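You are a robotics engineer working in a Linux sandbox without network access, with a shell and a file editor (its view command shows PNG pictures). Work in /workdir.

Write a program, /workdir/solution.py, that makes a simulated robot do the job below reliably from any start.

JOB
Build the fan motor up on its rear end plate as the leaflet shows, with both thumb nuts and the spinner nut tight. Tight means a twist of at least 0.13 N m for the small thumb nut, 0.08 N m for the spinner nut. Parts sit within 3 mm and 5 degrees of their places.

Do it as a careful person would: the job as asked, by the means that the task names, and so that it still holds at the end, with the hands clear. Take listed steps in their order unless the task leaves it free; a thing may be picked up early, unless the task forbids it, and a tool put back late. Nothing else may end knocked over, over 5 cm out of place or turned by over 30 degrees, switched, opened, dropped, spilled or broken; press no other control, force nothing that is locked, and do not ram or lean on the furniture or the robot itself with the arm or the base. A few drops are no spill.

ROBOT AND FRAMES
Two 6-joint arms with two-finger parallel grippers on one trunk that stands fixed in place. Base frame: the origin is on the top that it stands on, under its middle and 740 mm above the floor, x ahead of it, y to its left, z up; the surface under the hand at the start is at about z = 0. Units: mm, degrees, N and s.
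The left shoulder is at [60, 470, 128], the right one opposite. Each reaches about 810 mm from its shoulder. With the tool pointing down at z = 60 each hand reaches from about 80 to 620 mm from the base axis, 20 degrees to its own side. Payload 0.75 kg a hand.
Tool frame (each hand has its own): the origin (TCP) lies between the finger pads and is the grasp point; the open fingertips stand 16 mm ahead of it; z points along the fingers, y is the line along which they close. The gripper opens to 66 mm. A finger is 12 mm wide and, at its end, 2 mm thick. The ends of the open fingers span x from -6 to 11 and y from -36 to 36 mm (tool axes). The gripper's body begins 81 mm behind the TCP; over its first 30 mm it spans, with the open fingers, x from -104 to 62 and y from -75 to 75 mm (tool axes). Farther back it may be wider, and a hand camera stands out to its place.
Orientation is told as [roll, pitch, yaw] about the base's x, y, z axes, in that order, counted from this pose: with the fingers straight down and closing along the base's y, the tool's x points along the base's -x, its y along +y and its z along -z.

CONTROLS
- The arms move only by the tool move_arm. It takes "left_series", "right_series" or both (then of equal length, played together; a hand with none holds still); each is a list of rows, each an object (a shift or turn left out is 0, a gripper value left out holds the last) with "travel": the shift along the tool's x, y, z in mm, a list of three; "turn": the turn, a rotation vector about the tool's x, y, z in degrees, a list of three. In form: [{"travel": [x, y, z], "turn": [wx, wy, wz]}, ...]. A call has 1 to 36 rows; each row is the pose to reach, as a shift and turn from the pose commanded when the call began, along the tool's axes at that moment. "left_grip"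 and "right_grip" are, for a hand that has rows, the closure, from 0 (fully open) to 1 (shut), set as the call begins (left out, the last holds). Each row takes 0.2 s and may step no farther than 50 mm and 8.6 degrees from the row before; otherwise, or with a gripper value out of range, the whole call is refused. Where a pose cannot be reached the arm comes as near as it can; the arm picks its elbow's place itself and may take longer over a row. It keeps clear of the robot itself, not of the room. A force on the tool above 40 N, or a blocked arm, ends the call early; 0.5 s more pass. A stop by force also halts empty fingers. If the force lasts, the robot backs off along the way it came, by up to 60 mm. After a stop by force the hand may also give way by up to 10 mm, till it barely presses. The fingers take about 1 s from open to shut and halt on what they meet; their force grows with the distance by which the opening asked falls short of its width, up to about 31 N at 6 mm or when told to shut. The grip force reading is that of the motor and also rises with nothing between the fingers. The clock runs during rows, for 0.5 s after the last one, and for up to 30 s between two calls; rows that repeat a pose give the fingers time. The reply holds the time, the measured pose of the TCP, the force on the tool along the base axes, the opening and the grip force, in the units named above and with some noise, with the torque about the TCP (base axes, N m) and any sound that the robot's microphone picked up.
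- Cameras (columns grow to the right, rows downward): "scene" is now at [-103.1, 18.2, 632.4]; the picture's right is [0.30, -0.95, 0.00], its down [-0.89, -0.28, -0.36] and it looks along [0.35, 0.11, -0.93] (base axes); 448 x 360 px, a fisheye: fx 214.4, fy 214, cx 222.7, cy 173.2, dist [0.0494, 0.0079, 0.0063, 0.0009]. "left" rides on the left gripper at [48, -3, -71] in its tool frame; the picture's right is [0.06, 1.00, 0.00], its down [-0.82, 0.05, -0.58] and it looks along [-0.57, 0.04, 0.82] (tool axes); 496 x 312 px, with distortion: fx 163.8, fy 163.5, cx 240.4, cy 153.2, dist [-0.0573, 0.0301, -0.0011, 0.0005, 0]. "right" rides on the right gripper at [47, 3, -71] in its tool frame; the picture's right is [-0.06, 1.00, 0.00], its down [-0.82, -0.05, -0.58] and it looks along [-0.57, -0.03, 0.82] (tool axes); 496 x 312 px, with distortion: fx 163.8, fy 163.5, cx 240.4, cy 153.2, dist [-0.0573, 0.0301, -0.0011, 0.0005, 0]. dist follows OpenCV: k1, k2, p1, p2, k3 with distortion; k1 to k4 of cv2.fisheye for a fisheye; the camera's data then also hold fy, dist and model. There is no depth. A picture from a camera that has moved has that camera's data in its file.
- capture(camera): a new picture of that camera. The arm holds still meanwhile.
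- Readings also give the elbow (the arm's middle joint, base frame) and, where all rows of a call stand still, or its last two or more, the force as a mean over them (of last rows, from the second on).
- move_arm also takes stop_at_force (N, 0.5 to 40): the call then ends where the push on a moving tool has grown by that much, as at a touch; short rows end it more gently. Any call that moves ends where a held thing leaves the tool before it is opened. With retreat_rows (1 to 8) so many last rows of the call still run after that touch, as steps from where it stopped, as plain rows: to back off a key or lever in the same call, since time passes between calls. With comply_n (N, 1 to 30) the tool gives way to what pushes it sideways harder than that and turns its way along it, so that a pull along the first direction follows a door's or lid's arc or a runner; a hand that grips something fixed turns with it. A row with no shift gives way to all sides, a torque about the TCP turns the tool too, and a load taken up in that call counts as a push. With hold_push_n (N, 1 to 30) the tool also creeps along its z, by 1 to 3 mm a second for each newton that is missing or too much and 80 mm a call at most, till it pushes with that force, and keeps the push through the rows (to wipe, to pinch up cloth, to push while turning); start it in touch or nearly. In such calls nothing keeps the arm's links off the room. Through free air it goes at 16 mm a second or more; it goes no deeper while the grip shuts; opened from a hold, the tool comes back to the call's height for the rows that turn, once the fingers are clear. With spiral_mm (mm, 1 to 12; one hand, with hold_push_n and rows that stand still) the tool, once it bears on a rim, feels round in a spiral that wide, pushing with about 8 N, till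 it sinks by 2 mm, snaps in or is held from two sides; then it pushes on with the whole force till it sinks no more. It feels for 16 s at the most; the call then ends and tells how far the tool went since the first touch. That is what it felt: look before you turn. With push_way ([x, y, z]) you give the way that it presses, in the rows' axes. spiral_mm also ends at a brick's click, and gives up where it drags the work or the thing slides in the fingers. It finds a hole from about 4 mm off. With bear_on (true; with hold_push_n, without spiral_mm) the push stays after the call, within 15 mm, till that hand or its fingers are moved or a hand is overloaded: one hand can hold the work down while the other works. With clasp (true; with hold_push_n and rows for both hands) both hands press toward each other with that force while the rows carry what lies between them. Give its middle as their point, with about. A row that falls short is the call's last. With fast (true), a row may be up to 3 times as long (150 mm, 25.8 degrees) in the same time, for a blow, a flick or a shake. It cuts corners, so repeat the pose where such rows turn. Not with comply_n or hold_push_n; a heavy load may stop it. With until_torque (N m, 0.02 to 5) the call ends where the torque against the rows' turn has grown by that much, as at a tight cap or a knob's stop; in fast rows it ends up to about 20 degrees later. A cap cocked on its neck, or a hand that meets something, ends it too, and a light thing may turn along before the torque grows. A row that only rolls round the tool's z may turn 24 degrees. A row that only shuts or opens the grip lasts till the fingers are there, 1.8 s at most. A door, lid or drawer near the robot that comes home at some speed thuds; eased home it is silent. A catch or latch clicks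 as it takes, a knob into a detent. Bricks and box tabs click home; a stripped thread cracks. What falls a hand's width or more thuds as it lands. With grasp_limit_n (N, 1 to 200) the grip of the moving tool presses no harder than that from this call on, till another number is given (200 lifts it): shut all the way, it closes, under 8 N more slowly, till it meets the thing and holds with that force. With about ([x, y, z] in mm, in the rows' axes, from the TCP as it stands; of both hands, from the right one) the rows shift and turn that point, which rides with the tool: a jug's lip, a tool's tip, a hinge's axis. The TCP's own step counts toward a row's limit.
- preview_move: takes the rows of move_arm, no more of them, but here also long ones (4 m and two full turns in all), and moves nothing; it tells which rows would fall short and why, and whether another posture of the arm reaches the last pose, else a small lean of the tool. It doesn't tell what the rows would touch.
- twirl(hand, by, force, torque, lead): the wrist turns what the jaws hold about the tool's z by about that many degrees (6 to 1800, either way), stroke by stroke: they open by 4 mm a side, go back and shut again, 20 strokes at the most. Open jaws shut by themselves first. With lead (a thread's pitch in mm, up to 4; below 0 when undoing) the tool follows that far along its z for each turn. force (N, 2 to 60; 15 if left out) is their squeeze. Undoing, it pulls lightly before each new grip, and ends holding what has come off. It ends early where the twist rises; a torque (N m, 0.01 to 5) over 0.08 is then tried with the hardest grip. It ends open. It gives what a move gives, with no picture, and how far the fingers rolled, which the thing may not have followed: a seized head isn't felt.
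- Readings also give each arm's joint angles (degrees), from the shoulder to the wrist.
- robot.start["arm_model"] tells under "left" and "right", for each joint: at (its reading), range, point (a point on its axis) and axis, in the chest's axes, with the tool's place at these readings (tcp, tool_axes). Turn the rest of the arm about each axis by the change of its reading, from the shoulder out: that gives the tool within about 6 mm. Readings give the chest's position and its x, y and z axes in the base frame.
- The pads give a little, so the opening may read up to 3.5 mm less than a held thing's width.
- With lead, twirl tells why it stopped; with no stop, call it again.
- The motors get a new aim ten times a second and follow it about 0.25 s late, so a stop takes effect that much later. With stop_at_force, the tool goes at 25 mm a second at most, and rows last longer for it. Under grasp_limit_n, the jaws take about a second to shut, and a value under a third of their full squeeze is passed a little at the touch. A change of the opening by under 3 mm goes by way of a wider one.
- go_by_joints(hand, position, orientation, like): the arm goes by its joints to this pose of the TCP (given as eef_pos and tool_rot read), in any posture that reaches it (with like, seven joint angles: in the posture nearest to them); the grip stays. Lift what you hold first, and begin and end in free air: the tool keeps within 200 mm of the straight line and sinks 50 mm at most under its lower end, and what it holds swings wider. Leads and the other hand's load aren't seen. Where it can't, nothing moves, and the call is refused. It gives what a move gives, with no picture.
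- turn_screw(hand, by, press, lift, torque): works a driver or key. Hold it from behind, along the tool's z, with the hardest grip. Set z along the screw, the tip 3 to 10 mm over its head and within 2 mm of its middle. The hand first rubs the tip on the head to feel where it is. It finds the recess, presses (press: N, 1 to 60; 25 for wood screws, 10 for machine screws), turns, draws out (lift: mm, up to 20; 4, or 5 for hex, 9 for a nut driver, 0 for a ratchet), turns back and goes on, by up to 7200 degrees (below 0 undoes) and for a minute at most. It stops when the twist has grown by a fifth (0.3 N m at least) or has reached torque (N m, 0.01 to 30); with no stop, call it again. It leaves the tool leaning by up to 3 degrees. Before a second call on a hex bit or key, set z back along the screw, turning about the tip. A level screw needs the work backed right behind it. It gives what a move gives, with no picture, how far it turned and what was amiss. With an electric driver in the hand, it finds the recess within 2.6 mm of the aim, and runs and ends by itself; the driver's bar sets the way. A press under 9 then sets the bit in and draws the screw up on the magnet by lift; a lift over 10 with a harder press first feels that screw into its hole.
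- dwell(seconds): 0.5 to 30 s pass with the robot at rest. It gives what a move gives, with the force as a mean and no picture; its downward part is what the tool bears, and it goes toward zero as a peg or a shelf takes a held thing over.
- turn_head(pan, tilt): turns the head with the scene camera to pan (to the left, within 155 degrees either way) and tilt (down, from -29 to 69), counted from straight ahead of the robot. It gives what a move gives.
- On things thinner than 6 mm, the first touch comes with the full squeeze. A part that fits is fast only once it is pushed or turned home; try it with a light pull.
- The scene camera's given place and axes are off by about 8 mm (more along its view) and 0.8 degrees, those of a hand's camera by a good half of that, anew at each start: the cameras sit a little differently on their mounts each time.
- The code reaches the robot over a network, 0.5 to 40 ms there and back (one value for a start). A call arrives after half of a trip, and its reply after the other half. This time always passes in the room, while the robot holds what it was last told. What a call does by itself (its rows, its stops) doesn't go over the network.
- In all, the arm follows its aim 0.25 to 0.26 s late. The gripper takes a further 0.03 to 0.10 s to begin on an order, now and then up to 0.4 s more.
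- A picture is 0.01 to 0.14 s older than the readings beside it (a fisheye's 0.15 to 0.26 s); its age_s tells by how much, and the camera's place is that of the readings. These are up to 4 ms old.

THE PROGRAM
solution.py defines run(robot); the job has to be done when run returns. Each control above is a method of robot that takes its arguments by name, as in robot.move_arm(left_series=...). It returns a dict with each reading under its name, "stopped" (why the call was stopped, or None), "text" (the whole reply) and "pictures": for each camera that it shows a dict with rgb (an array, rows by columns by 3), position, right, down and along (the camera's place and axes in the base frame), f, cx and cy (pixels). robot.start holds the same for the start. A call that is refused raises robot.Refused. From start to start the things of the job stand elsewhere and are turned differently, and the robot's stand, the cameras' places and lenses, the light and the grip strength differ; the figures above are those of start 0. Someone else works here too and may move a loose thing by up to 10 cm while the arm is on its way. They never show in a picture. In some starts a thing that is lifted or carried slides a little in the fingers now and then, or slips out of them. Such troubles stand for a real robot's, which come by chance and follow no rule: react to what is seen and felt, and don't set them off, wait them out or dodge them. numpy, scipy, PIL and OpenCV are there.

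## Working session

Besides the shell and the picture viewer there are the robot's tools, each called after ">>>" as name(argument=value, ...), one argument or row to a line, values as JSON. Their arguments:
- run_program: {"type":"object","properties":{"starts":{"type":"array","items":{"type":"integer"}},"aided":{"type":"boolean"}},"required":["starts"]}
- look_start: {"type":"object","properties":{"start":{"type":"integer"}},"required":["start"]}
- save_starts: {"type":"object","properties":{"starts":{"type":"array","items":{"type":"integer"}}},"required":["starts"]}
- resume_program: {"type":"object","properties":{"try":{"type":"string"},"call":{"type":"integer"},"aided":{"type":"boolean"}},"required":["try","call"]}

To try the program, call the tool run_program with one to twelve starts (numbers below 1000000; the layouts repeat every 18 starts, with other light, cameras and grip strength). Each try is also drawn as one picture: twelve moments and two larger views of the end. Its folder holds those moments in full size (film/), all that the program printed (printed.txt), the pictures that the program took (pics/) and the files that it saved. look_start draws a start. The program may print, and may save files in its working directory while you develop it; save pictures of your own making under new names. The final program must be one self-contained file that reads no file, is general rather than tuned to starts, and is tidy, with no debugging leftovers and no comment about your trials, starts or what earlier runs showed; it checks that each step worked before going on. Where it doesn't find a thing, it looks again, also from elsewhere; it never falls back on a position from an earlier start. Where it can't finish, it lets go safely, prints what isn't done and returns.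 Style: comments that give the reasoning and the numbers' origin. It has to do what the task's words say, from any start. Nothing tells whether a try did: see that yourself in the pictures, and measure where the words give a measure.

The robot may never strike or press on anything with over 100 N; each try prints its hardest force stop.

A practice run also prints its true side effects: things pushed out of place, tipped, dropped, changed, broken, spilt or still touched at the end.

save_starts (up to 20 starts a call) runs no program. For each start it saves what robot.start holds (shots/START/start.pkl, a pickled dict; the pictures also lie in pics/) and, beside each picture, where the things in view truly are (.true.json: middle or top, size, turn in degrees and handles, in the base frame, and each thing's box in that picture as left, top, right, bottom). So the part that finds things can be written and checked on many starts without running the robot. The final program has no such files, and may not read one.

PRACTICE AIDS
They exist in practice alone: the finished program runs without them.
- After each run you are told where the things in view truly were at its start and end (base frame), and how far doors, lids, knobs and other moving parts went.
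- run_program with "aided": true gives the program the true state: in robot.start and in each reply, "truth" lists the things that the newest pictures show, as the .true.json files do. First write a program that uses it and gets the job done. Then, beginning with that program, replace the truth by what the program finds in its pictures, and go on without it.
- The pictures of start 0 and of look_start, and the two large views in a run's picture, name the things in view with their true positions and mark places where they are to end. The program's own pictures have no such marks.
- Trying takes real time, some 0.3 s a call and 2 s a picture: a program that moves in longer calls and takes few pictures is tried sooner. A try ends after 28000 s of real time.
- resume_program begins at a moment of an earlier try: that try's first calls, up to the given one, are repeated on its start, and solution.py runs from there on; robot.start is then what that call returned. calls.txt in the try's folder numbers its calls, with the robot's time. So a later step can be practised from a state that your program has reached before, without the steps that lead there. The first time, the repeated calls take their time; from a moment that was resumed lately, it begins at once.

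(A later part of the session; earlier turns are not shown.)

```bash
cd /workdir && ls -la . src exp runs && wc -l src/*.py exp/*.py
```

```text
.:
total 136
drwxr-xr-x  9 agent agent  4096 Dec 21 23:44 .
drwxr-xr-x 22 root  root   4096 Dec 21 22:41 ..
-rw-r--r--  1 agent agent  5911 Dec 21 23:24 ba0.py
-rw-r--r--  1 agent agent  1957 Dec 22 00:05 dev.py
-rw-r--r--  1 agent agent  3903 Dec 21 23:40 devfit.py
drwxr-xr-x  2 agent agent  4096 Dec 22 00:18 exp
-rw-r--r--  1 agent agent  1677 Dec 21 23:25 fit0.py
-rw-r--r--  1 agent agent  1522 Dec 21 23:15 kin.py
-rw-r--r--  1 agent agent   274 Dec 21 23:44 mk.py
drwxr-xr-x  2 agent agent  4096 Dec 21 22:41 pics
drwxr-xr-x 19 agent agent  4096 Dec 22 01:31 runs
drwxr-xr-x 20 agent agent  4096 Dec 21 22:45 shots
-rw-r--r--  1 agent agent 46380 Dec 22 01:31 solution.py
drwxr-xr-x  2 agent agent  4096 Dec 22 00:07 src
drwxr-xr-x  3 agent agent  4096 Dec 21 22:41 start0
-rw-r--r--  1 agent agent   989 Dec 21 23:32 t1.py
-rw-r--r--  1 agent agent  1813 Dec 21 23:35 t2.py
-rw-r--r--  1 agent agent   967 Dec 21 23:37 t3.py
-rw-r--r--  1 agent agent   883 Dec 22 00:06 t4.py
-rw-r--r--  1 agent agent  2473 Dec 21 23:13 tools.py
drwxr-xr-x  2 agent agent  4096 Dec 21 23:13 v

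exp:
total 20216
drwxr-xr-x 2 agent agent     4096 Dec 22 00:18 .
drwxr-xr-x 9 agent agent     4096 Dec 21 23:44 ..
-rw-r--r-- 1 agent agent     3548 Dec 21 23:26 arm1.py
-rw-r--r-- 1 agent agent 20663059 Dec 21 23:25 ba1.pkl
-rw-r--r-- 1 agent agent     1150 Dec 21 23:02 base.py
-rw-r--r-- 1 agent agent     2574 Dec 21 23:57 common.py
-rw-r--r-- 1 agent agent      453 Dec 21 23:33 err1.pkl
-rw-r--r-- 1 agent agent     5374 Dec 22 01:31 manip.py
-rw-r--r-- 1 agent agent     2561 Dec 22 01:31 t.py

runs:
total 76
drwxr-xr-x 19 agent agent 4096 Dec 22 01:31 .
drwxr-xr-x  9 agent agent 4096 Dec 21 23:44 ..
drwxr-xr-x  3 agent agent 4096 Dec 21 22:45 002_start1
drwxr-xr-x  4 agent agent 4096 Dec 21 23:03 003_start1
drwxr-xr-x  4 agent agent 4096 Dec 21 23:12 004_start1
drwxr-xr-x  4 agent agent 4096 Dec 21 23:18 005_start1
drwxr-xr-x  4 agent agent 4096 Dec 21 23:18 005_start2
drwxr-xr-x  4 agent agent 4096 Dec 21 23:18 005_start5
drwxr-xr-x  4 agent agent 4096 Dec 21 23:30 006_start1
drwxr-xr-x  4 agent agent 4096 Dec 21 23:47 007_start1
drwxr-xr-x  4 agent agent 4096 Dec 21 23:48 008_start1
drwxr-xr-x  4 agent agent 4096 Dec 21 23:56 009_start1
drwxr-xr-x  4 agent agent 4096 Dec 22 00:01 010_start1
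drwxr-xr-x  4 agent agent 4096 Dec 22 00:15 011_start1
drwxr-xr-x  4 agent agent 4096 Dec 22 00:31 012_start1
drwxr-xr-x  4 agent agent 4096 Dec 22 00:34 013_start1
drwxr-xr-x  4 agent agent 4096 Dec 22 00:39 014_start1
drwxr-xr-x  4 agent agent 4096 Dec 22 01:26 015_start1
drwxr-xr-x  4 agent agent 4096 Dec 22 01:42 016_start1

src:
total 68
drwxr-xr-x 2 agent agent 4096 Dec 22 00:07 .
drwxr-xr-x 9 agent agent 4096 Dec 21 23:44 ..
-rw-r--r-- 1 agent agent  264 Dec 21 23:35 a_head.py
-rw-r--r-- 1 agent agent 4336 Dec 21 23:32 b_kin.py
-rw-r--r-- 1 agent agent 4334 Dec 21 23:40 c_view.py
-rw-r--r-- 1 agent agent 4695 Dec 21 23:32 d_calib.py
-rw-r--r-- 1 agent agent 7089 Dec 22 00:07 e_shapes.py
-rw-r--r-- 1 agent agent 5122 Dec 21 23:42 f_edges.py
-rw-r--r-- 1 agent agent 1659 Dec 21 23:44 g_parts.py
-rw-r--r-- 1 agent agent 6634 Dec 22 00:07 h_arm.py
-rw-r--r-- 1 agent agent 1732 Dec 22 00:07 i_room.py
    8 src/a_head.py
  113 src/b_kin.py
   88 src/c_view.py
   89 src/d_calib.py
  144 src/e_shapes.py
   87 src/f_edges.py
   36 src/g_parts.py
  132 src/h_arm.py
   36 src/i_room.py
   63 exp/arm1.py
   21 exp/base.py
   34 exp/common.py
   68 exp/manip.py
   28 exp/t.py
  947 total
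```

```bash
cd /workdir && cat src/a_head.py src/b_kin.py src/c_view.py src/d_calib.py
```

```text
"""Builds the fan motor on its rear end plate, in the order of the leaflet."""
import cv2
import numpy as np
from scipy.optimize import least_squares
from scipy.spatial import ConvexHull
from scipy.spatial.transform import Rotation

UP = np.array([0.0, 0.0, 1.0])


# ---------------------------------------------------------------- kinematics

DOWN = np.diag([-1.0, 1.0, -1.0])       # tool axes at orientation [0, 0, 0]
# Link lengths, from robot.start["arm_model"].
UPPER_ARM = np.array([59.55, 0.0, 300.0])
FOREARM = 300.0
HAND = 200.0
SIGN = {"left": 1, "right": -1}


def turn(vector):
    """Rotation matrix of a rotation vector in degrees."""
    return Rotation.from_rotvec(vector, degrees=True).as_matrix()


def turn_between(a, b):
    """Rotation vector in degrees (outer frame) that takes the axes a to b."""
    return Rotation.from_matrix(b @ a.T).as_rotvec(degrees=True)


def about_y(angle):
    c, s = np.cos(np.radians(angle)), np.sin(np.radians(angle))
    return np.array([[c, 0, s], [0, 1, 0], [-s, 0, c]])


def about_z(angle):
    c, s = np.cos(np.radians(angle)), np.sin(np.radians(angle))
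    return np.array([[c, -s, 0], [s, c, 0], [0, 0, 1]])


def tool_axes(yaw, pitch=0.0, roll=0.0):
    return Rotation.from_euler("xyz", [roll, pitch, yaw], degrees=True).as_matrix() @ DOWN


def wrap(angle, period=360.0):
    return (angle + period / 2) % period - period / 2


def shoulder(side):
    return np.array([60.0, 470.0 * SIGN[side], 128.0])


def forward(side, q):
    """Tool position and axes for six joint angles."""
    s = SIGN[side]
    axes = about_z(-s * q[0]) @ about_y(q[1])
    elbow = shoulder(side) + axes @ UPPER_ARM
    axes = axes @ about_y(q[2])
    wrist = elbow + axes[:, 2] * FOREARM
    axes = axes @ about_z(-s * q[3]) @ about_y(q[4]) @ about_z(-s * q[5])
    return wrist + axes[:, 2] * HAND, axes


def inverse(side, position, axes):
    """Joint angles, elbow up. Beyond its reach the arm comes out straight."""
    s = SIGN[side]
    wrist = position - axes[:, 2] * HAND - shoulder(side)
    span, upper = np.linalg.norm(wrist), np.linalg.norm(UPPER_ARM)
    crank = np.arctan2(UPPER_ARM[0], UPPER_ARM[2])
    lift = np.arccos(np.clip((upper**2 + span**2 - FOREARM**2) / (2 * upper * span), -1, 1))
    bend = np.arccos(np.clip((span**2 - upper**2 - FOREARM**2) / (2 * upper * FOREARM), -1, 1))
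    swing, q1, q2 = np.degrees([np.arctan2(wrist[1], wrist[0]),
                                np.arctan2(np.hypot(*wrist[:2]), wrist[2]) - lift - crank,
                                bend + crank])
    m = (about_z(swing) @ about_y(q1 + q2)).T @ axes
    q3, q4, q5 = np.degrees([np.arctan2(m[1, 2], m[0, 2]), np.arccos(m[2, 2]),
                             np.arctan2(m[2, 1], -m[2, 0])])
    return np.array([-s * swing, q1, q2, -s * q3, q4, -s * q5])


def gravity(side, q):
    """How much of its full gravity load each joint bears (about 1 when stretched out)."""
    upper = np.sin(np.radians(q[1] + 11.2))
    fore = np.sin(np.radians(q[1] + q[2]))
    hand = about_y(q[1] + q[2]) @ about_z(-SIGN[side] * q[3]) @ about_y(q[4])[:, 2]
    return np.array([0, 0.75 * upper + 0.55 * fore + 0.2 * hand[0], fore + 0.35 * hand[0],
                     SIGN[side] * hand[1] * np.cos(np.radians(q[1] + q[2] - 90)), hand[0], 0])


# Where the hand cameras sit in the tool frame, by the data beside their pictures.
MOUNT = {"left": (np.array([47.7, -2.6, -71.8]), turn([-28.07, -26.47, 83.63])),
         "right": (np.array([47.3, 2.9, -71.5]), turn([-26.86, -28.53, 90.21]))}


class Errors:
    """How one arm truly stands, given its readings: offset and sag of each joint, seat of the camera."""

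    SPREAD = np.array([1, 1, 1.5, 2, 2, 3, 1, 1, 1, 1, 2, 2, 2, 0.3, 0.3, 0.3])

    def __init__(self, side, values=None):
        self.side = side
        self.values = np.zeros(len(self.SPREAD)) if values is None else values

    def joint_error(self, q):
        return self.values[:6] + np.r_[0, self.values[6:10], 0] * gravity(self.side, q)

    def tool(self, q):
        return forward(self.side, q + self.joint_error(q))

    def mount(self):
        position, axes = MOUNT[self.side]
        return position + self.values[10:13], turn(self.values[13:16]) @ axes

    def camera(self, q):
        (position, axes), (offset, turned) = self.tool(q), self.mount()
        return position + axes @ offset, axes @ turned

    def joints(self, position, axes):
        """The readings at which the tool truly has this pose."""
        true = inverse(self.side, position, axes)
        return true - self.joint_error(true - self.joint_error(true))


# ------------------------------------------------------------------ pictures

# The two edges of a finger that bound it in its hand's picture, each from the tip to 35 mm above it, in
# the tool frame; y counts from the pad.
NEAR_EDGE = np.array([[8.25, 0.8, 15.1], [15.0, 17.06, -20.0]])
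FAR_EDGE = np.array([[-1.7, 0.0, 15.1], [-14.55, 3.6, -20.0]])


def finger_outline(side, opening):
    """Points round one finger, in the tool frame, as its hand's camera sees it."""
    bulge = np.linspace(NEAR_EDGE[1] + [2, 60, 0], NEAR_EDGE[1] + [0.5, -1, 0], 8)
    near = np.linspace(NEAR_EDGE.mean(0), NEAR_EDGE[0], 4)
    far = np.linspace(FAR_EDGE[0], FAR_EDGE[0] + 2.3 * (FAR_EDGE[1] - FAR_EDGE[0]), 12)
    return (np.vstack([bulge, near, NEAR_EDGE[0] * [1, 0, 1], far]) + [0, opening / 2, 0]) * [1, side, 1]


class View:
    """A picture of a hand camera, with the joint readings and the opening at that moment."""

    def __init__(self, picture, errors, q, opening):
        self.rgb = picture["rgb"]
        self.matrix = np.array([[picture["f"], 0, picture["cx"]], [0, picture["fy"], picture["cy"]], [0, 0, 1.0]])
        self.dist = np.array(picture["dist"], float)
        self.side, self.q, self.opening = errors.side, q, opening
        self.place(errors)
        self._tensor = self._free = None

    def place(self, errors):
        self.position, self.axes = errors.camera(self.q)
        self.tool_position, self.tool_axes = errors.tool(self.q)

    def pixels(self, local):
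        """Pixels of points in the camera's frame; those far out of view come to lie off the picture."""
        depth = np.maximum(local[..., 2], 1e-3)
        x, y = np.clip(local[..., 0] / depth, -2, 2), np.clip(local[..., 1] / depth, -2, 2)
        k1, k2, p1, p2 = self.dist[:4]
        r = x * x + y * y
        gain = 1 + k1 * r + k2 * r * r
        u = x * gain + 2 * p1 * x * y + p2 * (r + 2 * x * x)
        v = y * gain + 2 * p2 * x * y + p1 * (r + 2 * y * y)
        return np.stack([u * self.matrix[0, 0] + self.matrix[0, 2], v * self.matrix[1, 1] + self.matrix[1, 2]], -1)

    def project(self, points):
        return self.pixels((points - self.position) @ self.axes)

    def local_rays(self, pixels):
        flat = cv2.undistortPoints(np.float64(pixels).reshape(-1, 1, 2), self.matrix, self.dist).reshape(-1, 2)
        rays = np.c_[flat, np.ones(len(flat))]
        return rays / np.linalg.norm(rays, axis=1, keepdims=True)

    def on_level(self, pixels, height):
        rays = self.local_rays(pixels) @ self.axes.T
        return self.position + rays * ((height - self.position[2]) / rays[:, 2])[:, None]

    def free(self):
        """Mask of the picture's part that the fingers leave free."""
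        if self._free is None:
            mask = np.full(self.rgb.shape[:2], 255, np.uint8)
            for side in (-1, 1):
                outline = self.project(self.tool_position + finger_outline(side, self.opening) @ self.tool_axes.T)
                corner = [mask.shape[1] * (side + 1) / 2, mask.shape[0]]
                cv2.fillPoly(mask, [np.int32(np.round(np.vstack([outline, corner])))], 0)
            self._free = cv2.erode(mask, np.ones((5, 5), np.uint8), borderValue=0)
        return self._free

    def shows(self, points):
        ahead = (points - self.position) @ self.axes[:, 2] > 10
        return ahead & (sample(self.free(), self.project(points), cv2.INTER_NEAREST) > 0)

    def tensor(self):
        """Colour gradient products (xx, xy, yy): an edge shows in them whichever side is brighter."""
        if self._tensor is None:
            image = cv2.GaussianBlur(np.float32(self.rgb), (0, 0), 0.6)
            gx = cv2.Scharr(image, -1, 1, 0, scale=1 / 32)
            gy = cv2.Scharr(image, -1, 0, 1, scale=1 / 32)
            self._tensor = np.dstack([(gx * gx).mean(2), (gx * gy).mean(2), (gy * gy).mean(2)])
        return self._tensor


def sample(image, pixels, how=cv2.INTER_LINEAR):
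    """The image at an array of pixels (last axis: column, row); zero off the picture."""
    flat = np.float32(pixels).reshape(-1, 2)
    padded = np.zeros((len(flat) // 1024 + 1, 1024, 2), np.float32)
    padded.reshape(-1, 2)[:len(flat)] = flat
    values = cv2.remap(image, padded, None, how).reshape(-1, *image.shape[2:])
    return values[:len(flat)].reshape(*pixels.shape[:-1], *image.shape[2:])


# --------------------------------------------------------------- calibration

def feature_tracks(views):
    """Spots seen in three or more views: arrays of the view, the spot and its ray in the camera."""
    sift = cv2.SIFT_create(contrastThreshold=0.015, enable_precise_upscale=True)
    rays, descriptors = [], []
    for view in views:
        keys, found = sift.detectAndCompute(cv2.cvtColor(view.rgb, cv2.COLOR_RGB2GRAY), view.free())
        small = [i for i, key in enumerate(keys) if key.size < 8]     # large ones shift with the perspective
        rays.append(view.local_rays([keys[i].pt for i in small]) if len(small) > 1 else None)
        descriptors.append(found[small] if len(small) > 1 else None)
    parent = {}

    def root(node):
        while parent.setdefault(node, node) != node:
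            node = parent[node]
        return node

    for i, one in enumerate(views):
        for j, other in enumerate(views[:i]):
            if rays[i] is None or rays[j] is None:
                continue
            pairs = np.array([(best.queryIdx, best.trainIdx)
                              for best, second in cv2.BFMatcher().knnMatch(descriptors[i], descriptors[j], k=2)
                              if best.distance < 0.7 * second.distance]).reshape(-1, 2).astype(int)
            a, b = rays[i][pairs[:, 0]], rays[j][pairs[:, 1]]
            # Two rays of one spot lie in a plane with the baseline, to within the readings' error.
            normal = np.cross(a @ one.axes.T, one.position - other.position)
            near = abs((normal * (b @ other.axes.T)).sum(1)) < 0.15 * np.linalg.norm(normal, axis=1)
            if near.sum() < 10:
                continue
            a, b, pairs = a[near], b[near], pairs[near]
            _, good = cv2.findEssentialMat(a[:, :2] / a[:, 2:], b[:, :2] / b[:, 2:], np.eye(3), cv2.RANSAC, 0.999, 0.004)
            if good is not None and good.sum() >= 9:
                for x, y in pairs[good[:, 0] > 0]:
                    parent[root((i, x))] = root((j, y))
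    groups = {}
    for node in list(parent):
        groups.setdefault(root(node), []).append(node)
    tracks = [g for g in groups.values() if len(g) >= 3 and len({i for i, _ in g}) == len(g)]
    return (np.array([i for g in tracks for i, _ in g], int),
            np.array([n for n, g in enumerate(tracks) for _ in g], int),
            np.array([rays[i][k] for g in tracks for i, k in g]).reshape(-1, 3))


def triangulate(origins, rays, spots, weights):
    """The point nearest to the rays of each spot."""
    across = (np.eye(3) - rays[:, :, None] * rays[:, None, :]) * weights[:, None, None]
    terms = np.concatenate([across.reshape(-1, 9), np.einsum("nij,nj->ni", across, origins)], axis=1)
    sums = np.stack([np.bincount(spots, column) for column in terms.T], axis=1)
    return np.linalg.solve(sums[:, :9].reshape(-1, 3, 3) + 1e-12 * np.eye(3), sums[:, 9:, None])[..., 0]


def calibrate(views, errors):
    """Fits both arms' errors so that the views agree on where the spots are. Returns the misfit in pixels."""
    seen_in, spots, local = feature_tracks(views)
    sides = list(errors)
    spread = np.tile(Errors.SPREAD, len(sides))
    focal = views[0].matrix[0, 0]

    def misfit(values, weights):
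        trial = {side: Errors(side, v) for side, v in zip(sides, np.split(values, len(sides)))}
        poses = [trial[view.side].camera(view.q) for view in views]
        origins = np.array([p for p, _ in poses])[seen_in]
        rays = np.einsum("nij,nj->ni", np.array([a for _, a in poses])[seen_in], local)
        points = triangulate(origins, rays, spots, weights)
        ways = points[spots] - origins
        ranges = np.linalg.norm(ways, axis=1)
        return np.cross(rays, ways) / ranges[:, None] * focal, ranges, points

    values = np.concatenate([errors[side].values for side in sides])
    weights = np.ones(len(spots))
    for tolerance in (8, 8, 4, 2, 1, 0.6, 0.4, 0.4, 0.4):
        off, ranges, points = misfit(values, weights)
        trust = 1 / (1 + (off**2).sum(1) / tolerance**2)
        weights = trust * (200 / np.maximum(ranges, 100))**2

        def residuals(v):
            return np.r_[(misfit(v, weights)[0] * np.sqrt(trust)[:, None]).ravel() / tolerance, v / spread]
        values = least_squares(residuals, values, x_scale=spread, max_nfev=2).x
    for side, v in zip(sides, np.split(values, len(sides))):
        errors[side].values = v
    for view in views:
        view.place(errors[view.side])
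    off, _, points = misfit(values, weights)
    calibrate.points, calibrate.count = points, np.bincount(seen_in[(off**2).sum(1) < 1], minlength=len(views))
    return np.median(np.linalg.norm(off, axis=1))
```

```bash
cd /workdir && cat src/e_shapes.py src/f_edges.py src/g_parts.py
```

```text
# -------------------------------------------------------------------- shapes

def circle(centre, radius, height, spacing):
    """Points round a level circle, with their tangents."""
    angles = np.linspace(0, 2 * np.pi, max(8, int(2 * np.pi * radius / spacing)), endpoint=False)
    c, s, level = np.cos(angles), np.sin(angles), np.zeros(len(angles))
    return np.c_[centre[0] + radius * c, centre[1] + radius * s, level + height, -s, c, level]


def line(a, b, spacing):
    """Points along a straight line, with their tangents."""
    a, b = np.array(a, float), np.array(b, float)
    length = np.linalg.norm(b - a)
    count = max(1, int(length / spacing))
    return np.c_[a + (b - a) * (np.arange(count)[:, None] + 0.5) / count, np.tile((b - a) / length, (count, 1))]


class Solid:
    """A convex body, bounded by planes, with upright round holes (x, y, diameter) through it."""

    def __init__(self, normals, offsets, holes=()):
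        self.normals, self.offsets, self.holes = normals, offsets, holes

    def blocks(self, eye, points):
        """Which points this body hides from the eye. It counts 0.4 mm smaller, so that its own surface shows."""
        ways = points - eye
        room, rate = self.offsets - 0.4 - self.normals @ eye, ways @ self.normals.T
        with np.errstate(divide="ignore", invalid="ignore"):
            crossing = room / rate
        enter = np.where(rate < 0, crossing, 0).max(1).clip(0, 1)
        leave = np.where(rate >= 0, crossing, 1).min(1).clip(0, 1)
        blocked = enter < leave
        for *centre, diameter in self.holes:
            off = [np.linalg.norm(eye[:2] + t[:, None] * ways[:, :2] - centre, axis=1) for t in (enter, leave)]
            blocked &= np.maximum(*off) > diameter / 2 + 0.4
        return blocked

    def edges(self, eye, spacing):
        return []


def hull(points):
    planes = np.unique(ConvexHull(points).equations.round(4), axis=0)
    return planes[:, :3], -planes[:, 3]


class Prism(Solid):
    """An upright cylinder, or, given a corner radius, a rounded box. Rings are circles that show on its top."""

    def __init__(self, width, bottom, top, at=(0, 0), holes=(), rings=(), corner=None, length=None):
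        self.bottom, self.top, self.at, self.rings = bottom, top, np.array(at, float), rings
        self.corner = width / 2 if corner is None else corner
        self.flats = np.array([width, length or width]) / 2 - self.corner
        sides = circle((0, 0), 1, 0, 2 * np.pi / 24.5)[:, :3]
        offsets = abs(sides[:, :2]) @ self.flats + self.corner + sides[:, :2] @ self.at
        super().__init__(np.vstack([sides, UP, -UP]), np.r_[offsets, top, -bottom], holes)

    def edges(self, eye, spacing):
        found = [circle(self.at, ring / 2, self.top, spacing) for ring in self.rings]
        for height in (self.top, self.bottom):
            rim = circle(self.at, self.corner, height, spacing)
            rim[:, :2] += np.sign(rim[:, :2] - self.at + 1e-6) * self.flats
            found += [rim] + [circle(hole, hole[2] / 2, height, spacing) for hole in self.holes]
            if self.flats.any():
                (x, y), r = self.flats, self.corner
                shift = np.r_[self.at, height]
                found += [line(shift + [s * (x + r), -y, 0], shift + [s * (x + r), y, 0], spacing) for s in (-1, 1)]
                found += [line(shift + [-x, s * (y + r), 0], shift + [x, s * (y + r), 0], spacing) for s in (-1, 1)]
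        away = eye[:2] - self.at
        distance = np.linalg.norm(away)
        if not self.flats.any() and distance > self.corner:
            # The outline of a cylinder's side: where the lines of sight graze it.
            steep = np.hypot(distance, eye[2] - self.top) / distance
            for sign in (-1, 1):
                angle = np.arctan2(away[1], away[0]) + sign * np.arccos(self.corner / distance)
                x, y = self.at + self.corner * np.array([np.cos(angle), np.sin(angle)])
                found.append(line((x, y, self.bottom), (x, y, self.top), spacing * steep))
        return found


class Dome(Solid):
    """The upper half of an upright spheroid."""

    def __init__(self, width, bottom, top):
        self.radii, self.centre = np.array([width / 2, width / 2, top - bottom]), bottom * UP
        rings = [circle((0, 0), np.cos(tilt), np.sin(tilt), 0.4)[:, :3] for tilt in (0, 0.4, 0.8, 1.2)]
        super().__init__(*hull(np.vstack(rings + [UP]) * self.radii + self.centre))

    def edges(self, eye, spacing):
        # Scaled to a unit ball, its outline is the circle where the lines of sight graze it.
        eye = (eye - self.centre) / self.radii
        distance = np.linalg.norm(eye)
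        axes = Rotation.align_vectors(eye, UP)[0].as_matrix()
        outline = circle((0, 0), np.sqrt(1 - distance**-2), 1 / distance, spacing / self.radii[0])
        points, tangents = outline[:, :3] @ axes.T, outline[:, 3:] @ axes.T
        return [np.c_[points * self.radii + self.centre, tangents * self.radii / self.radii[0]][points[:, 2] > 0]]


class Thing:
    """A shape (a list of solids) at a place: the middle of its foot, and its axes."""

    def __init__(self, shape, position, axes=None):
        self.shape, self.position = shape, np.array(position, float)
        self.axes = np.eye(3) if axes is None else axes

    def within(self, origin, axes):
        """The thing as told in another frame."""
        return Thing(self.shape, (self.position - origin) @ axes, axes.T @ self.axes)

    def out_of(self, origin, axes):
        """The thing, so far told in another frame, as told in the base frame."""
        return Thing(self.shape, origin + axes @ self.position, axes @ self.axes)

    def cloud(self):
        """Points on its surface, about 5 mm apart."""
        found = [edge for solid in self.shape for edge in solid.edges(np.array([1e3, 0, 0]), 5.0)]
        return np.vstack(found)[:, :3] @ self.axes.T + self.position

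    def at(self, x=0.0, y=0.0, z=0.0):
        return self.position + self.axes @ [x, y, z]

    def yaw(self):
        return np.degrees(np.arctan2(self.axes[1, 0], self.axes[0, 0]))

    def tilt(self):
        return np.degrees(np.arccos(np.clip(self.axes[2, 2], -1, 1)))

    def hides(self, eye, points):
        eye, points = (eye - self.position) @ self.axes, (points - self.position) @ self.axes
        return np.any([solid.blocks(eye, points) for solid in self.shape], axis=0)

    def edges(self, view, others=()):
        """The points of its edges that a view shows, about 1.5 pixels apart, with their tangents."""
        eye = (view.position - self.position) @ self.axes
        spacing = 1.5 * np.linalg.norm(eye) / view.matrix[0, 0]
        found = np.vstack([edge for solid in self.shape for edge in solid.edges(eye, spacing)])
        points, tangents = found[:, :3] @ self.axes.T + self.position, found[:, 3:] @ self.axes.T
        shown = view.shows(points)
        for thing in (self, *others):
            if shown.any():
                shown[shown] = ~thing.hides(view.position, points[shown])
        return points[shown], tangents[shown]


# -------------------------------------------------------------- edge fitting

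def edge_pixels(view, points, tangents):
    """Where edge points show in a view, and the picture direction across each edge."""
    pixels = view.project(points)
    along = view.project(points + 0.1 * tangents) - pixels
    along /= np.linalg.norm(along, axis=1, keepdims=True) + 1e-9
    return pixels, along[:, ::-1] * [-1, 1]


def edge_strength(view, pixels, normals):
    """Contrast across the given directions, less that along them, in grey levels per pixel."""
    xx, xy, yy = np.moveaxis(sample(view.tensor(), pixels), -1, 0)
    nx, ny = normals[..., 0], normals[..., 1]
    return np.sqrt(np.maximum((xx - yy) * (nx * nx - ny * ny) + 4 * xy * nx * ny, 0))


def nearest_edges(view, pixels, normals, reach):
    """For each point the signed distance to the best edge within reach, and that edge's strength."""
    steps = np.arange(-np.ceil(reach) - 1, np.ceil(reach) + 1.1)
    # The tensor is read at whole pixels along one axis, since interpolation would flatten the peaks.
    major = np.argmax(abs(normals), axis=1)
    index = np.arange(len(pixels))
    slope = normals[index, major]
    offsets = ((np.round(pixels[index, major]) - pixels[index, major])[:, None] + steps) / slope[:, None]
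    profile = edge_strength(view, pixels[:, None] + offsets[..., None] * normals[:, None], normals[:, None])
    before, middle, after = profile[:, :-2], profile[:, 1:-1], profile[:, 2:]
    peak = (middle >= before) & (middle > after)
    shift = 0.5 * (before - after) / np.minimum(before - 2 * middle + after, -1e-6)
    distance = offsets[:, 1:-1] + np.clip(shift, -0.5, 0.5) / slope[:, None]
    merit = np.where(peak & (abs(distance) <= reach), np.sqrt(middle) * np.exp(-(distance / reach)**2), 0)
    best = merit.argmax(1)
    return distance[index, best], np.where(merit[index, best] > 0, middle[index, best], 0)


def fit(thing, views, spread, others=(), frame=None, reaches=(2.5, 1.8, 1.3, 1.0, 1.0)):
    """Moves a thing till its edges lie on those of the pictures.

    spread tells how far it may shift (mm) and turn (degrees) along the axes of the frame.
    Returns the moved thing and the share of its edge points that found an edge."""
    frame = np.eye(3) if frame is None else frame
    spread, change, moved, share = np.maximum(spread, 1e-3), np.zeros(6), thing, 0.0
    for reach in reaches:
        rows, distances, strengths = [np.zeros((0, 6))], [[]], [[]]
        for view in views:
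            points, tangents = moved.edges(view, others)
            if len(points):
                pixels, normals = edge_pixels(view, points, tangents)
                distance, strength = nearest_edges(view, pixels, normals, reach)
                slope = ((view.project(points + 0.01 * frame.T[:, None]) - pixels) * normals).sum(2).T / 0.01
                rows.append(np.c_[slope, np.radians(np.cross((points - moved.position) @ frame, slope))])
                distances.append(distance)
                strengths.append(strength)
        rows, distance, strength = np.vstack(rows), np.concatenate(distances), np.concatenate(strengths)
        step = np.zeros(6)
        for _ in range(4):
            # Half a pixel of error for each point, as neighbours share theirs; faint edges count less.
            weight = strength**2 / (strength**2 + 36) / (1 + ((distance - rows @ step) / (0.4 * reach))**2) / 0.25
            step = np.linalg.solve(rows.T @ (rows * weight[:, None]) + np.diag(spread**-2),
                                   rows.T @ (weight * distance) - change / spread**2)
        change += step
        moved = Thing(thing.shape, thing.position + frame @ change[:3], turn(frame @ change[3:]) @ thing.axes)
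        share = ((strength > 2.5) & (abs(distance - rows @ step) < 0.7)).sum() / max(len(distance), 12)
    return moved, share


def search(thing, views, radius, yaws=(0,), others=(), heights=(0,)):
    """Tries the thing at level shifts up to the radius and at the given turns. Returns the best and its score."""
    pixel = min(np.linalg.norm(view.position - thing.position) / view.matrix[0, 0] for view in views)
    steps = np.arange(-np.ceil(radius / pixel), np.ceil(radius / pixel) + 1) * pixel
    shifts = np.array([(x, y, z) for x in steps for y in steps for z in heights if np.hypot(x, y) <= radius])
    best = (thing, 0.0)
    for yaw in yaws:
        turned = Thing(thing.shape, thing.position, thing.axes @ about_z(yaw))
        total, count = np.zeros(len(shifts)), 0
        for view in views:
            points, tangents = (each[::max(1, len(each) // 120)] for each in turned.edges(view, others))
            if len(points):
                normals = edge_pixels(view, points, tangents)[1]
                strength = edge_strength(view, view.project(points + shifts[:, None]), normals)
                total += (strength / (strength + 6)).sum(1)
                count += len(points)
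        if total.max() / max(count, 12) > best[1]:
            best = (Thing(thing.shape, thing.position + shifts[total.argmax()], turned.axes), total.max() / max(count, 12))
    return best


# --------------------------------------------------------------------- parts
# Sizes are measured from pictures of the parts. Each shape stands on z = 0, but for the fixture,
# whose z = 0 is the top of the rear end plate.

STUDS = [(22.75, -22.75), (-22.75, 22.75)]
VENTS = [(19.05, 19.05, 9.7), (-19.05, -19.05, 9.7)]
PLATE_LEVEL = 30.0          # the rear end plate above the table
STUD_TOP = 70.0


def ring(width, height, bore, rings=()):
    return [Prism(width, 0, height, holes=[(0, 0, bore)], rings=rings)]


SHAPES = {
    "fixture": [Prism(58, -4, 0, corner=6.4, holes=VENTS + [(0, 0, 9.3)]),
                Prism(25.3, 0, 2.6, holes=[(0, 0, 21.2)]),
                Prism(73.4, -PLATE_LEVEL, -18.2, corner=4, length=111.7)]
    + [Prism(5, 0, STUD_TOP, at=stud) for stud in STUDS]
    + [Prism(8, -18.2, -18.1, at=(x, y)) for x in (-28.9, 28.9) for y in (-49, 49)],
    "bearing": ring(22, 7, 8, rings=(17.6, 12.2)),
    "sleeve": ring(11.9, 16, 6.4),
    "stator": [Prism(58, 8, 28, corner=6.6, holes=[(*stud, 8) for stud in STUDS] + [(0, 0, 32.3)]),
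               Prism(49, 28, 34.5, holes=[(0, 0, 34.4)]), Prism(49, 0, 8, holes=[(0, 0, 34.4)])],
    "rotor": [Prism(7, 0, 26), Prism(30, 26, 45), Prism(7, 45, 91.5), Prism(5.3, 91.5, 127)],
    "spacer": ring(13.8, 12.5, 7.8),
    "plate": [Prism(58, 3, 7, corner=6.4, holes=[(*stud, 6.2) for stud in STUDS] + VENTS + [(0, 0, 9.6)]),
              Prism(25.4, 7, 9, holes=[(0, 0, 9.6)])],
    "washer": ring(14.4, 2.3, 7),
    "nut": ring(16.5, 14, 6.5),
    "collar": ring(17.8, 8.3, 6.2),
    "impeller": ring(28, 21.5, 7.5),
    "spinner": [Prism(23.4, 0, 10), Dome(22.3, 10, 23.3)],
}
```

```bash
cd /workdir && cat src/h_arm.py src/i_room.py
```

```text
# ---------------------------------------------------------------------- arms

TIP = np.array([3.3, 0.0, 15.1])        # the middle between the fingertips, in the tool frame
FULL_OPENING = 66.0
# Friction holds each joint back by about this much (degrees) on its way.
SLACK = np.array([0.27, 0.55, 0.45, 0.3, 0.12, 0.27])
STRAIGHTEST = 26.0          # the elbow's reading; at 11 degrees the arm is stretched out


class Trouble(Exception):
    """A step did not work."""


class Arm:
    """Moves one arm by the true pose of its fingertips, making up for friction and sag."""

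    def __init__(self, robot, side):
        self.robot, self.side, self.errors = robot, side, Errors(side)
        self.lead = np.zeros(6)         # how far each joint's command is ahead of the joint
        self.read(robot.start)

    def read(self, reply):
        roll, pitch, yaw = reply[self.side + "_tool_rot"]
        self.q = inverse(self.side, np.array(reply[self.side + "_eef_pos"]), tool_axes(yaw, pitch, roll))
        position, self.axes = self.errors.tool(self.q)
        self.tip = position + self.axes @ TIP
        self.opening = reply[self.side + "_grip_width"]
        self.reply = reply
        return reply

    def joints(self, tip, axes):
        return self.errors.joints(tip - axes @ TIP, axes)

    def reaches(self, tip, axes):
        """Whether the pose can be had with the elbow still bent and the wrist clear of its stops."""
        q = self.joints(tip, axes)
        return STRAIGHTEST < q[2] < 168 and abs(q[3]) < 80 and 15 < q[4] < 122 and abs(q[5]) < 165

    def leaned(self, tip, axes):
        """These axes, leaning away from the shoulder as far as it takes to reach the point."""
        outward = (tip - shoulder(self.side)) * [1, 1, 0]
        hinge = np.cross(outward, UP) / np.linalg.norm(outward)
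        for angle in range(0, 42, 2):
            if self.joints(tip, turn(angle * hinge) @ axes)[2] > STRAIGHTEST:
                break
        return turn(angle * hinge) @ axes

    def command(self, q, lead):
        """The commanded pose that leaves the joints at q; the shoulder and elbow sag by half a degree."""
        return forward(self.side, q + lead - np.array([0, 0.45, 0.45, 0, 0, 0]) * gravity(self.side, q))

    def rows(self, poses):
        start, start_axes = self.command(self.q, self.lead)
        return [{"travel": ((position - start) @ start_axes).tolist(),
                 "turn": (turn_between(start_axes, axes) @ start_axes).tolist()} for position, axes in poses]

    def send(self, rows, opening=None, **options):
        options[self.side + "_series"] = rows
        if opening is not None:
            options[self.side + "_grip"] = float(np.clip(1 - opening / FULL_OPENING, 0, 1))
        return self.read(self.robot.move_arm(**options))

    def follow(self, path, **options):
        """Goes through a list of joint angles, each joint's command leading by its friction."""
        for first in range(0, len(path), 36):
            lead, start, last, poses = self.lead, self.q, self.q, []
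            for q in path[first:first + 36]:
                lead, last = np.where(abs(q - last) > 0.03, np.sign(q - last) * SLACK, lead), q
                poses.append(self.command(q, lead))
            self.send(self.rows(poses), **options)
            if self.reply["stopped"]:
                self.lead = np.zeros(6)
                break
            # Where a joint stops is partly chance, so only half of its miss is put down to the command.
            blame = np.where(abs(last - start) > 0.3, 0.5, 0)
            self.lead = np.clip(lead - (1 - blame) * (self.q - last), -2 * SLACK, 2 * SLACK)
        return self.reply

    def path(self, poses, step=35.0):
        """Joint angles along straight lines through the poses (tip, axes), a row apart."""
        path, tip, axes = [], self.tip, self.axes
        for next_tip, next_axes in poses:
            turning = turn_between(axes, next_axes)
            if abs(turning[2]) > 60:
                # The wrist has stops, so a wide turn goes the way that its joint can.
                rolled = (self.joints(next_tip, next_axes) - self.joints(tip, axes))[5] * SIGN[self.side]
                if rolled * turning[2] < 0:
                    turning = turning * (1 - 360 / np.linalg.norm(turning))
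            count = int(max(1, np.ceil(np.linalg.norm(next_tip - tip) / step), np.ceil(np.linalg.norm(turning) / 6.5)))
            path += [self.joints(tip + (next_tip - tip) * i / count, turn(turning * i / count) @ axes)
                     for i in range(1, count + 1)]
            tip, axes = next_tip, next_axes
        return path

    def go(self, *poses, step=35.0, rest=1, **options):
        path = self.path(poses, step)
        return self.follow(path + path[-1:] * rest, **options)

    def rest(self, rows=2, **options):
        return self.send([{"travel": [0, 0, 0]}] * rows, **options)

    def settle(self, tip, axes, tolerance=0.7, tries=5, rise=7.0):
        """Comes down onto a pose. Joints that stick cannot be nudged, so a miss means a new approach."""
        goal = self.joints(tip, axes)
        above = self.joints(tip + rise * UP, axes)
        way = np.where([0, 1, 1, 0, 1, 0], np.sign(goal - above), 1)
        # Joints that the descent does not move are backed off by enough to take up their slack.
        above = goal - way * np.maximum(abs(goal - above), [0.2, 0.4, 0.4, 0.6, 0.4, 0.8])
        for attempt in range(tries):
            poses = [self.command(above, -way * SLACK)] * 2
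            poses += [self.command(goal + (above - goal) * left, way * SLACK) for left in (0.75, 0.5, 0.25, 0, 0)]
            self.send(self.rows(poses))
            self.lead = way * SLACK - (self.q - goal) * (0.5 if attempt else 0.3)
            off = self.tip - tip
            if np.hypot(off[0], off[1]) < tolerance and abs(off[2]) < 2 * tolerance:
                break
        return off

    def press(self, newtons, distance=0.0, **options):
        """Sinks straight down till the tool bears on something with that force, or for about that distance."""
        start, axes = self.command(self.q, self.lead)
        way = (self.command(self.joints(self.tip - 30 * UP, self.axes), self.lead)[0] - start) @ axes
        # Through free air it goes 3 mm a row.
        self.rest(int(np.clip(distance / 3 + 2, 2, 36)), hold_push_n=newtons,
                  push_way=(way / np.linalg.norm(way)).tolist(), **options)
        return self.reply

    def look(self):
        picture = self.robot.capture(camera=self.side)["pictures"][self.side]
        return View(picture, self.errors, self.q, self.opening)


# ---------------------------------------------------------------- clearances

def box(x, y, z):
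    return hull(np.array([(a, b, c) for a in x for b in y for c in z], float))


# The hand's outline, counted from the middle between the fingertips. A finger (y from its pad) is
# measured from pictures; the body is as the robot's data give it.
FINGER = hull(np.array([(x, y, z) for xs, ys, z in [((-6, 6), (0, 2), 0.5), ((-18, 13), (3, 18), -35),
                                                    ((-28, 26), (5, 28), -58), ((-28, 26), (5, 28), -96)]
                        for x in xs for y in ys], float))
BODY = [box((-30, 26), (-76, 76), (-150, -88)), box((-108, 0), (-30, 30), (-160, -94)),
        box((20, 66), (-15, 15), (-105, -88)), box((41, 66), (-15, 15), (-105, -70)),
        box((-40, 40), (-40, 40), (-260, -120))]


def clearance(tip, axes, opening, cloud):
    """How near the hand comes to a cloud of points (below 0: it would hit one)."""
    local = (cloud - tip) @ axes
    local = local[(abs(local[:, :2]) < 150).all(1) & (local[:, 2] < 40)]
    if not len(local):
        return 40.0
    mirrored = np.c_[local[:, 0], abs(local[:, 1]) - opening / 2, local[:, 2]]
    return min(40.0, *[(points @ normals.T - offsets).max(1).min()
                       for points, (normals, offsets) in [(mirrored, FINGER)] + [(local, body) for body in BODY]])


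def post(x, y, radius, top):
    return np.vstack([circle((x, y), radius, z, 10.0)[:, :3] for z in np.arange(top, 0, -15.0)])


# The robot's own mast and the feet of its arms.
OWN_PARTS = np.vstack([post(0, 0, 48, 45), post(0, 0, 30, 450)] + [post(60, y, 105, 30) for y in (-470, 470)]
                      + [post(60, y, 60, 170) for y in (-470, 470)])
```

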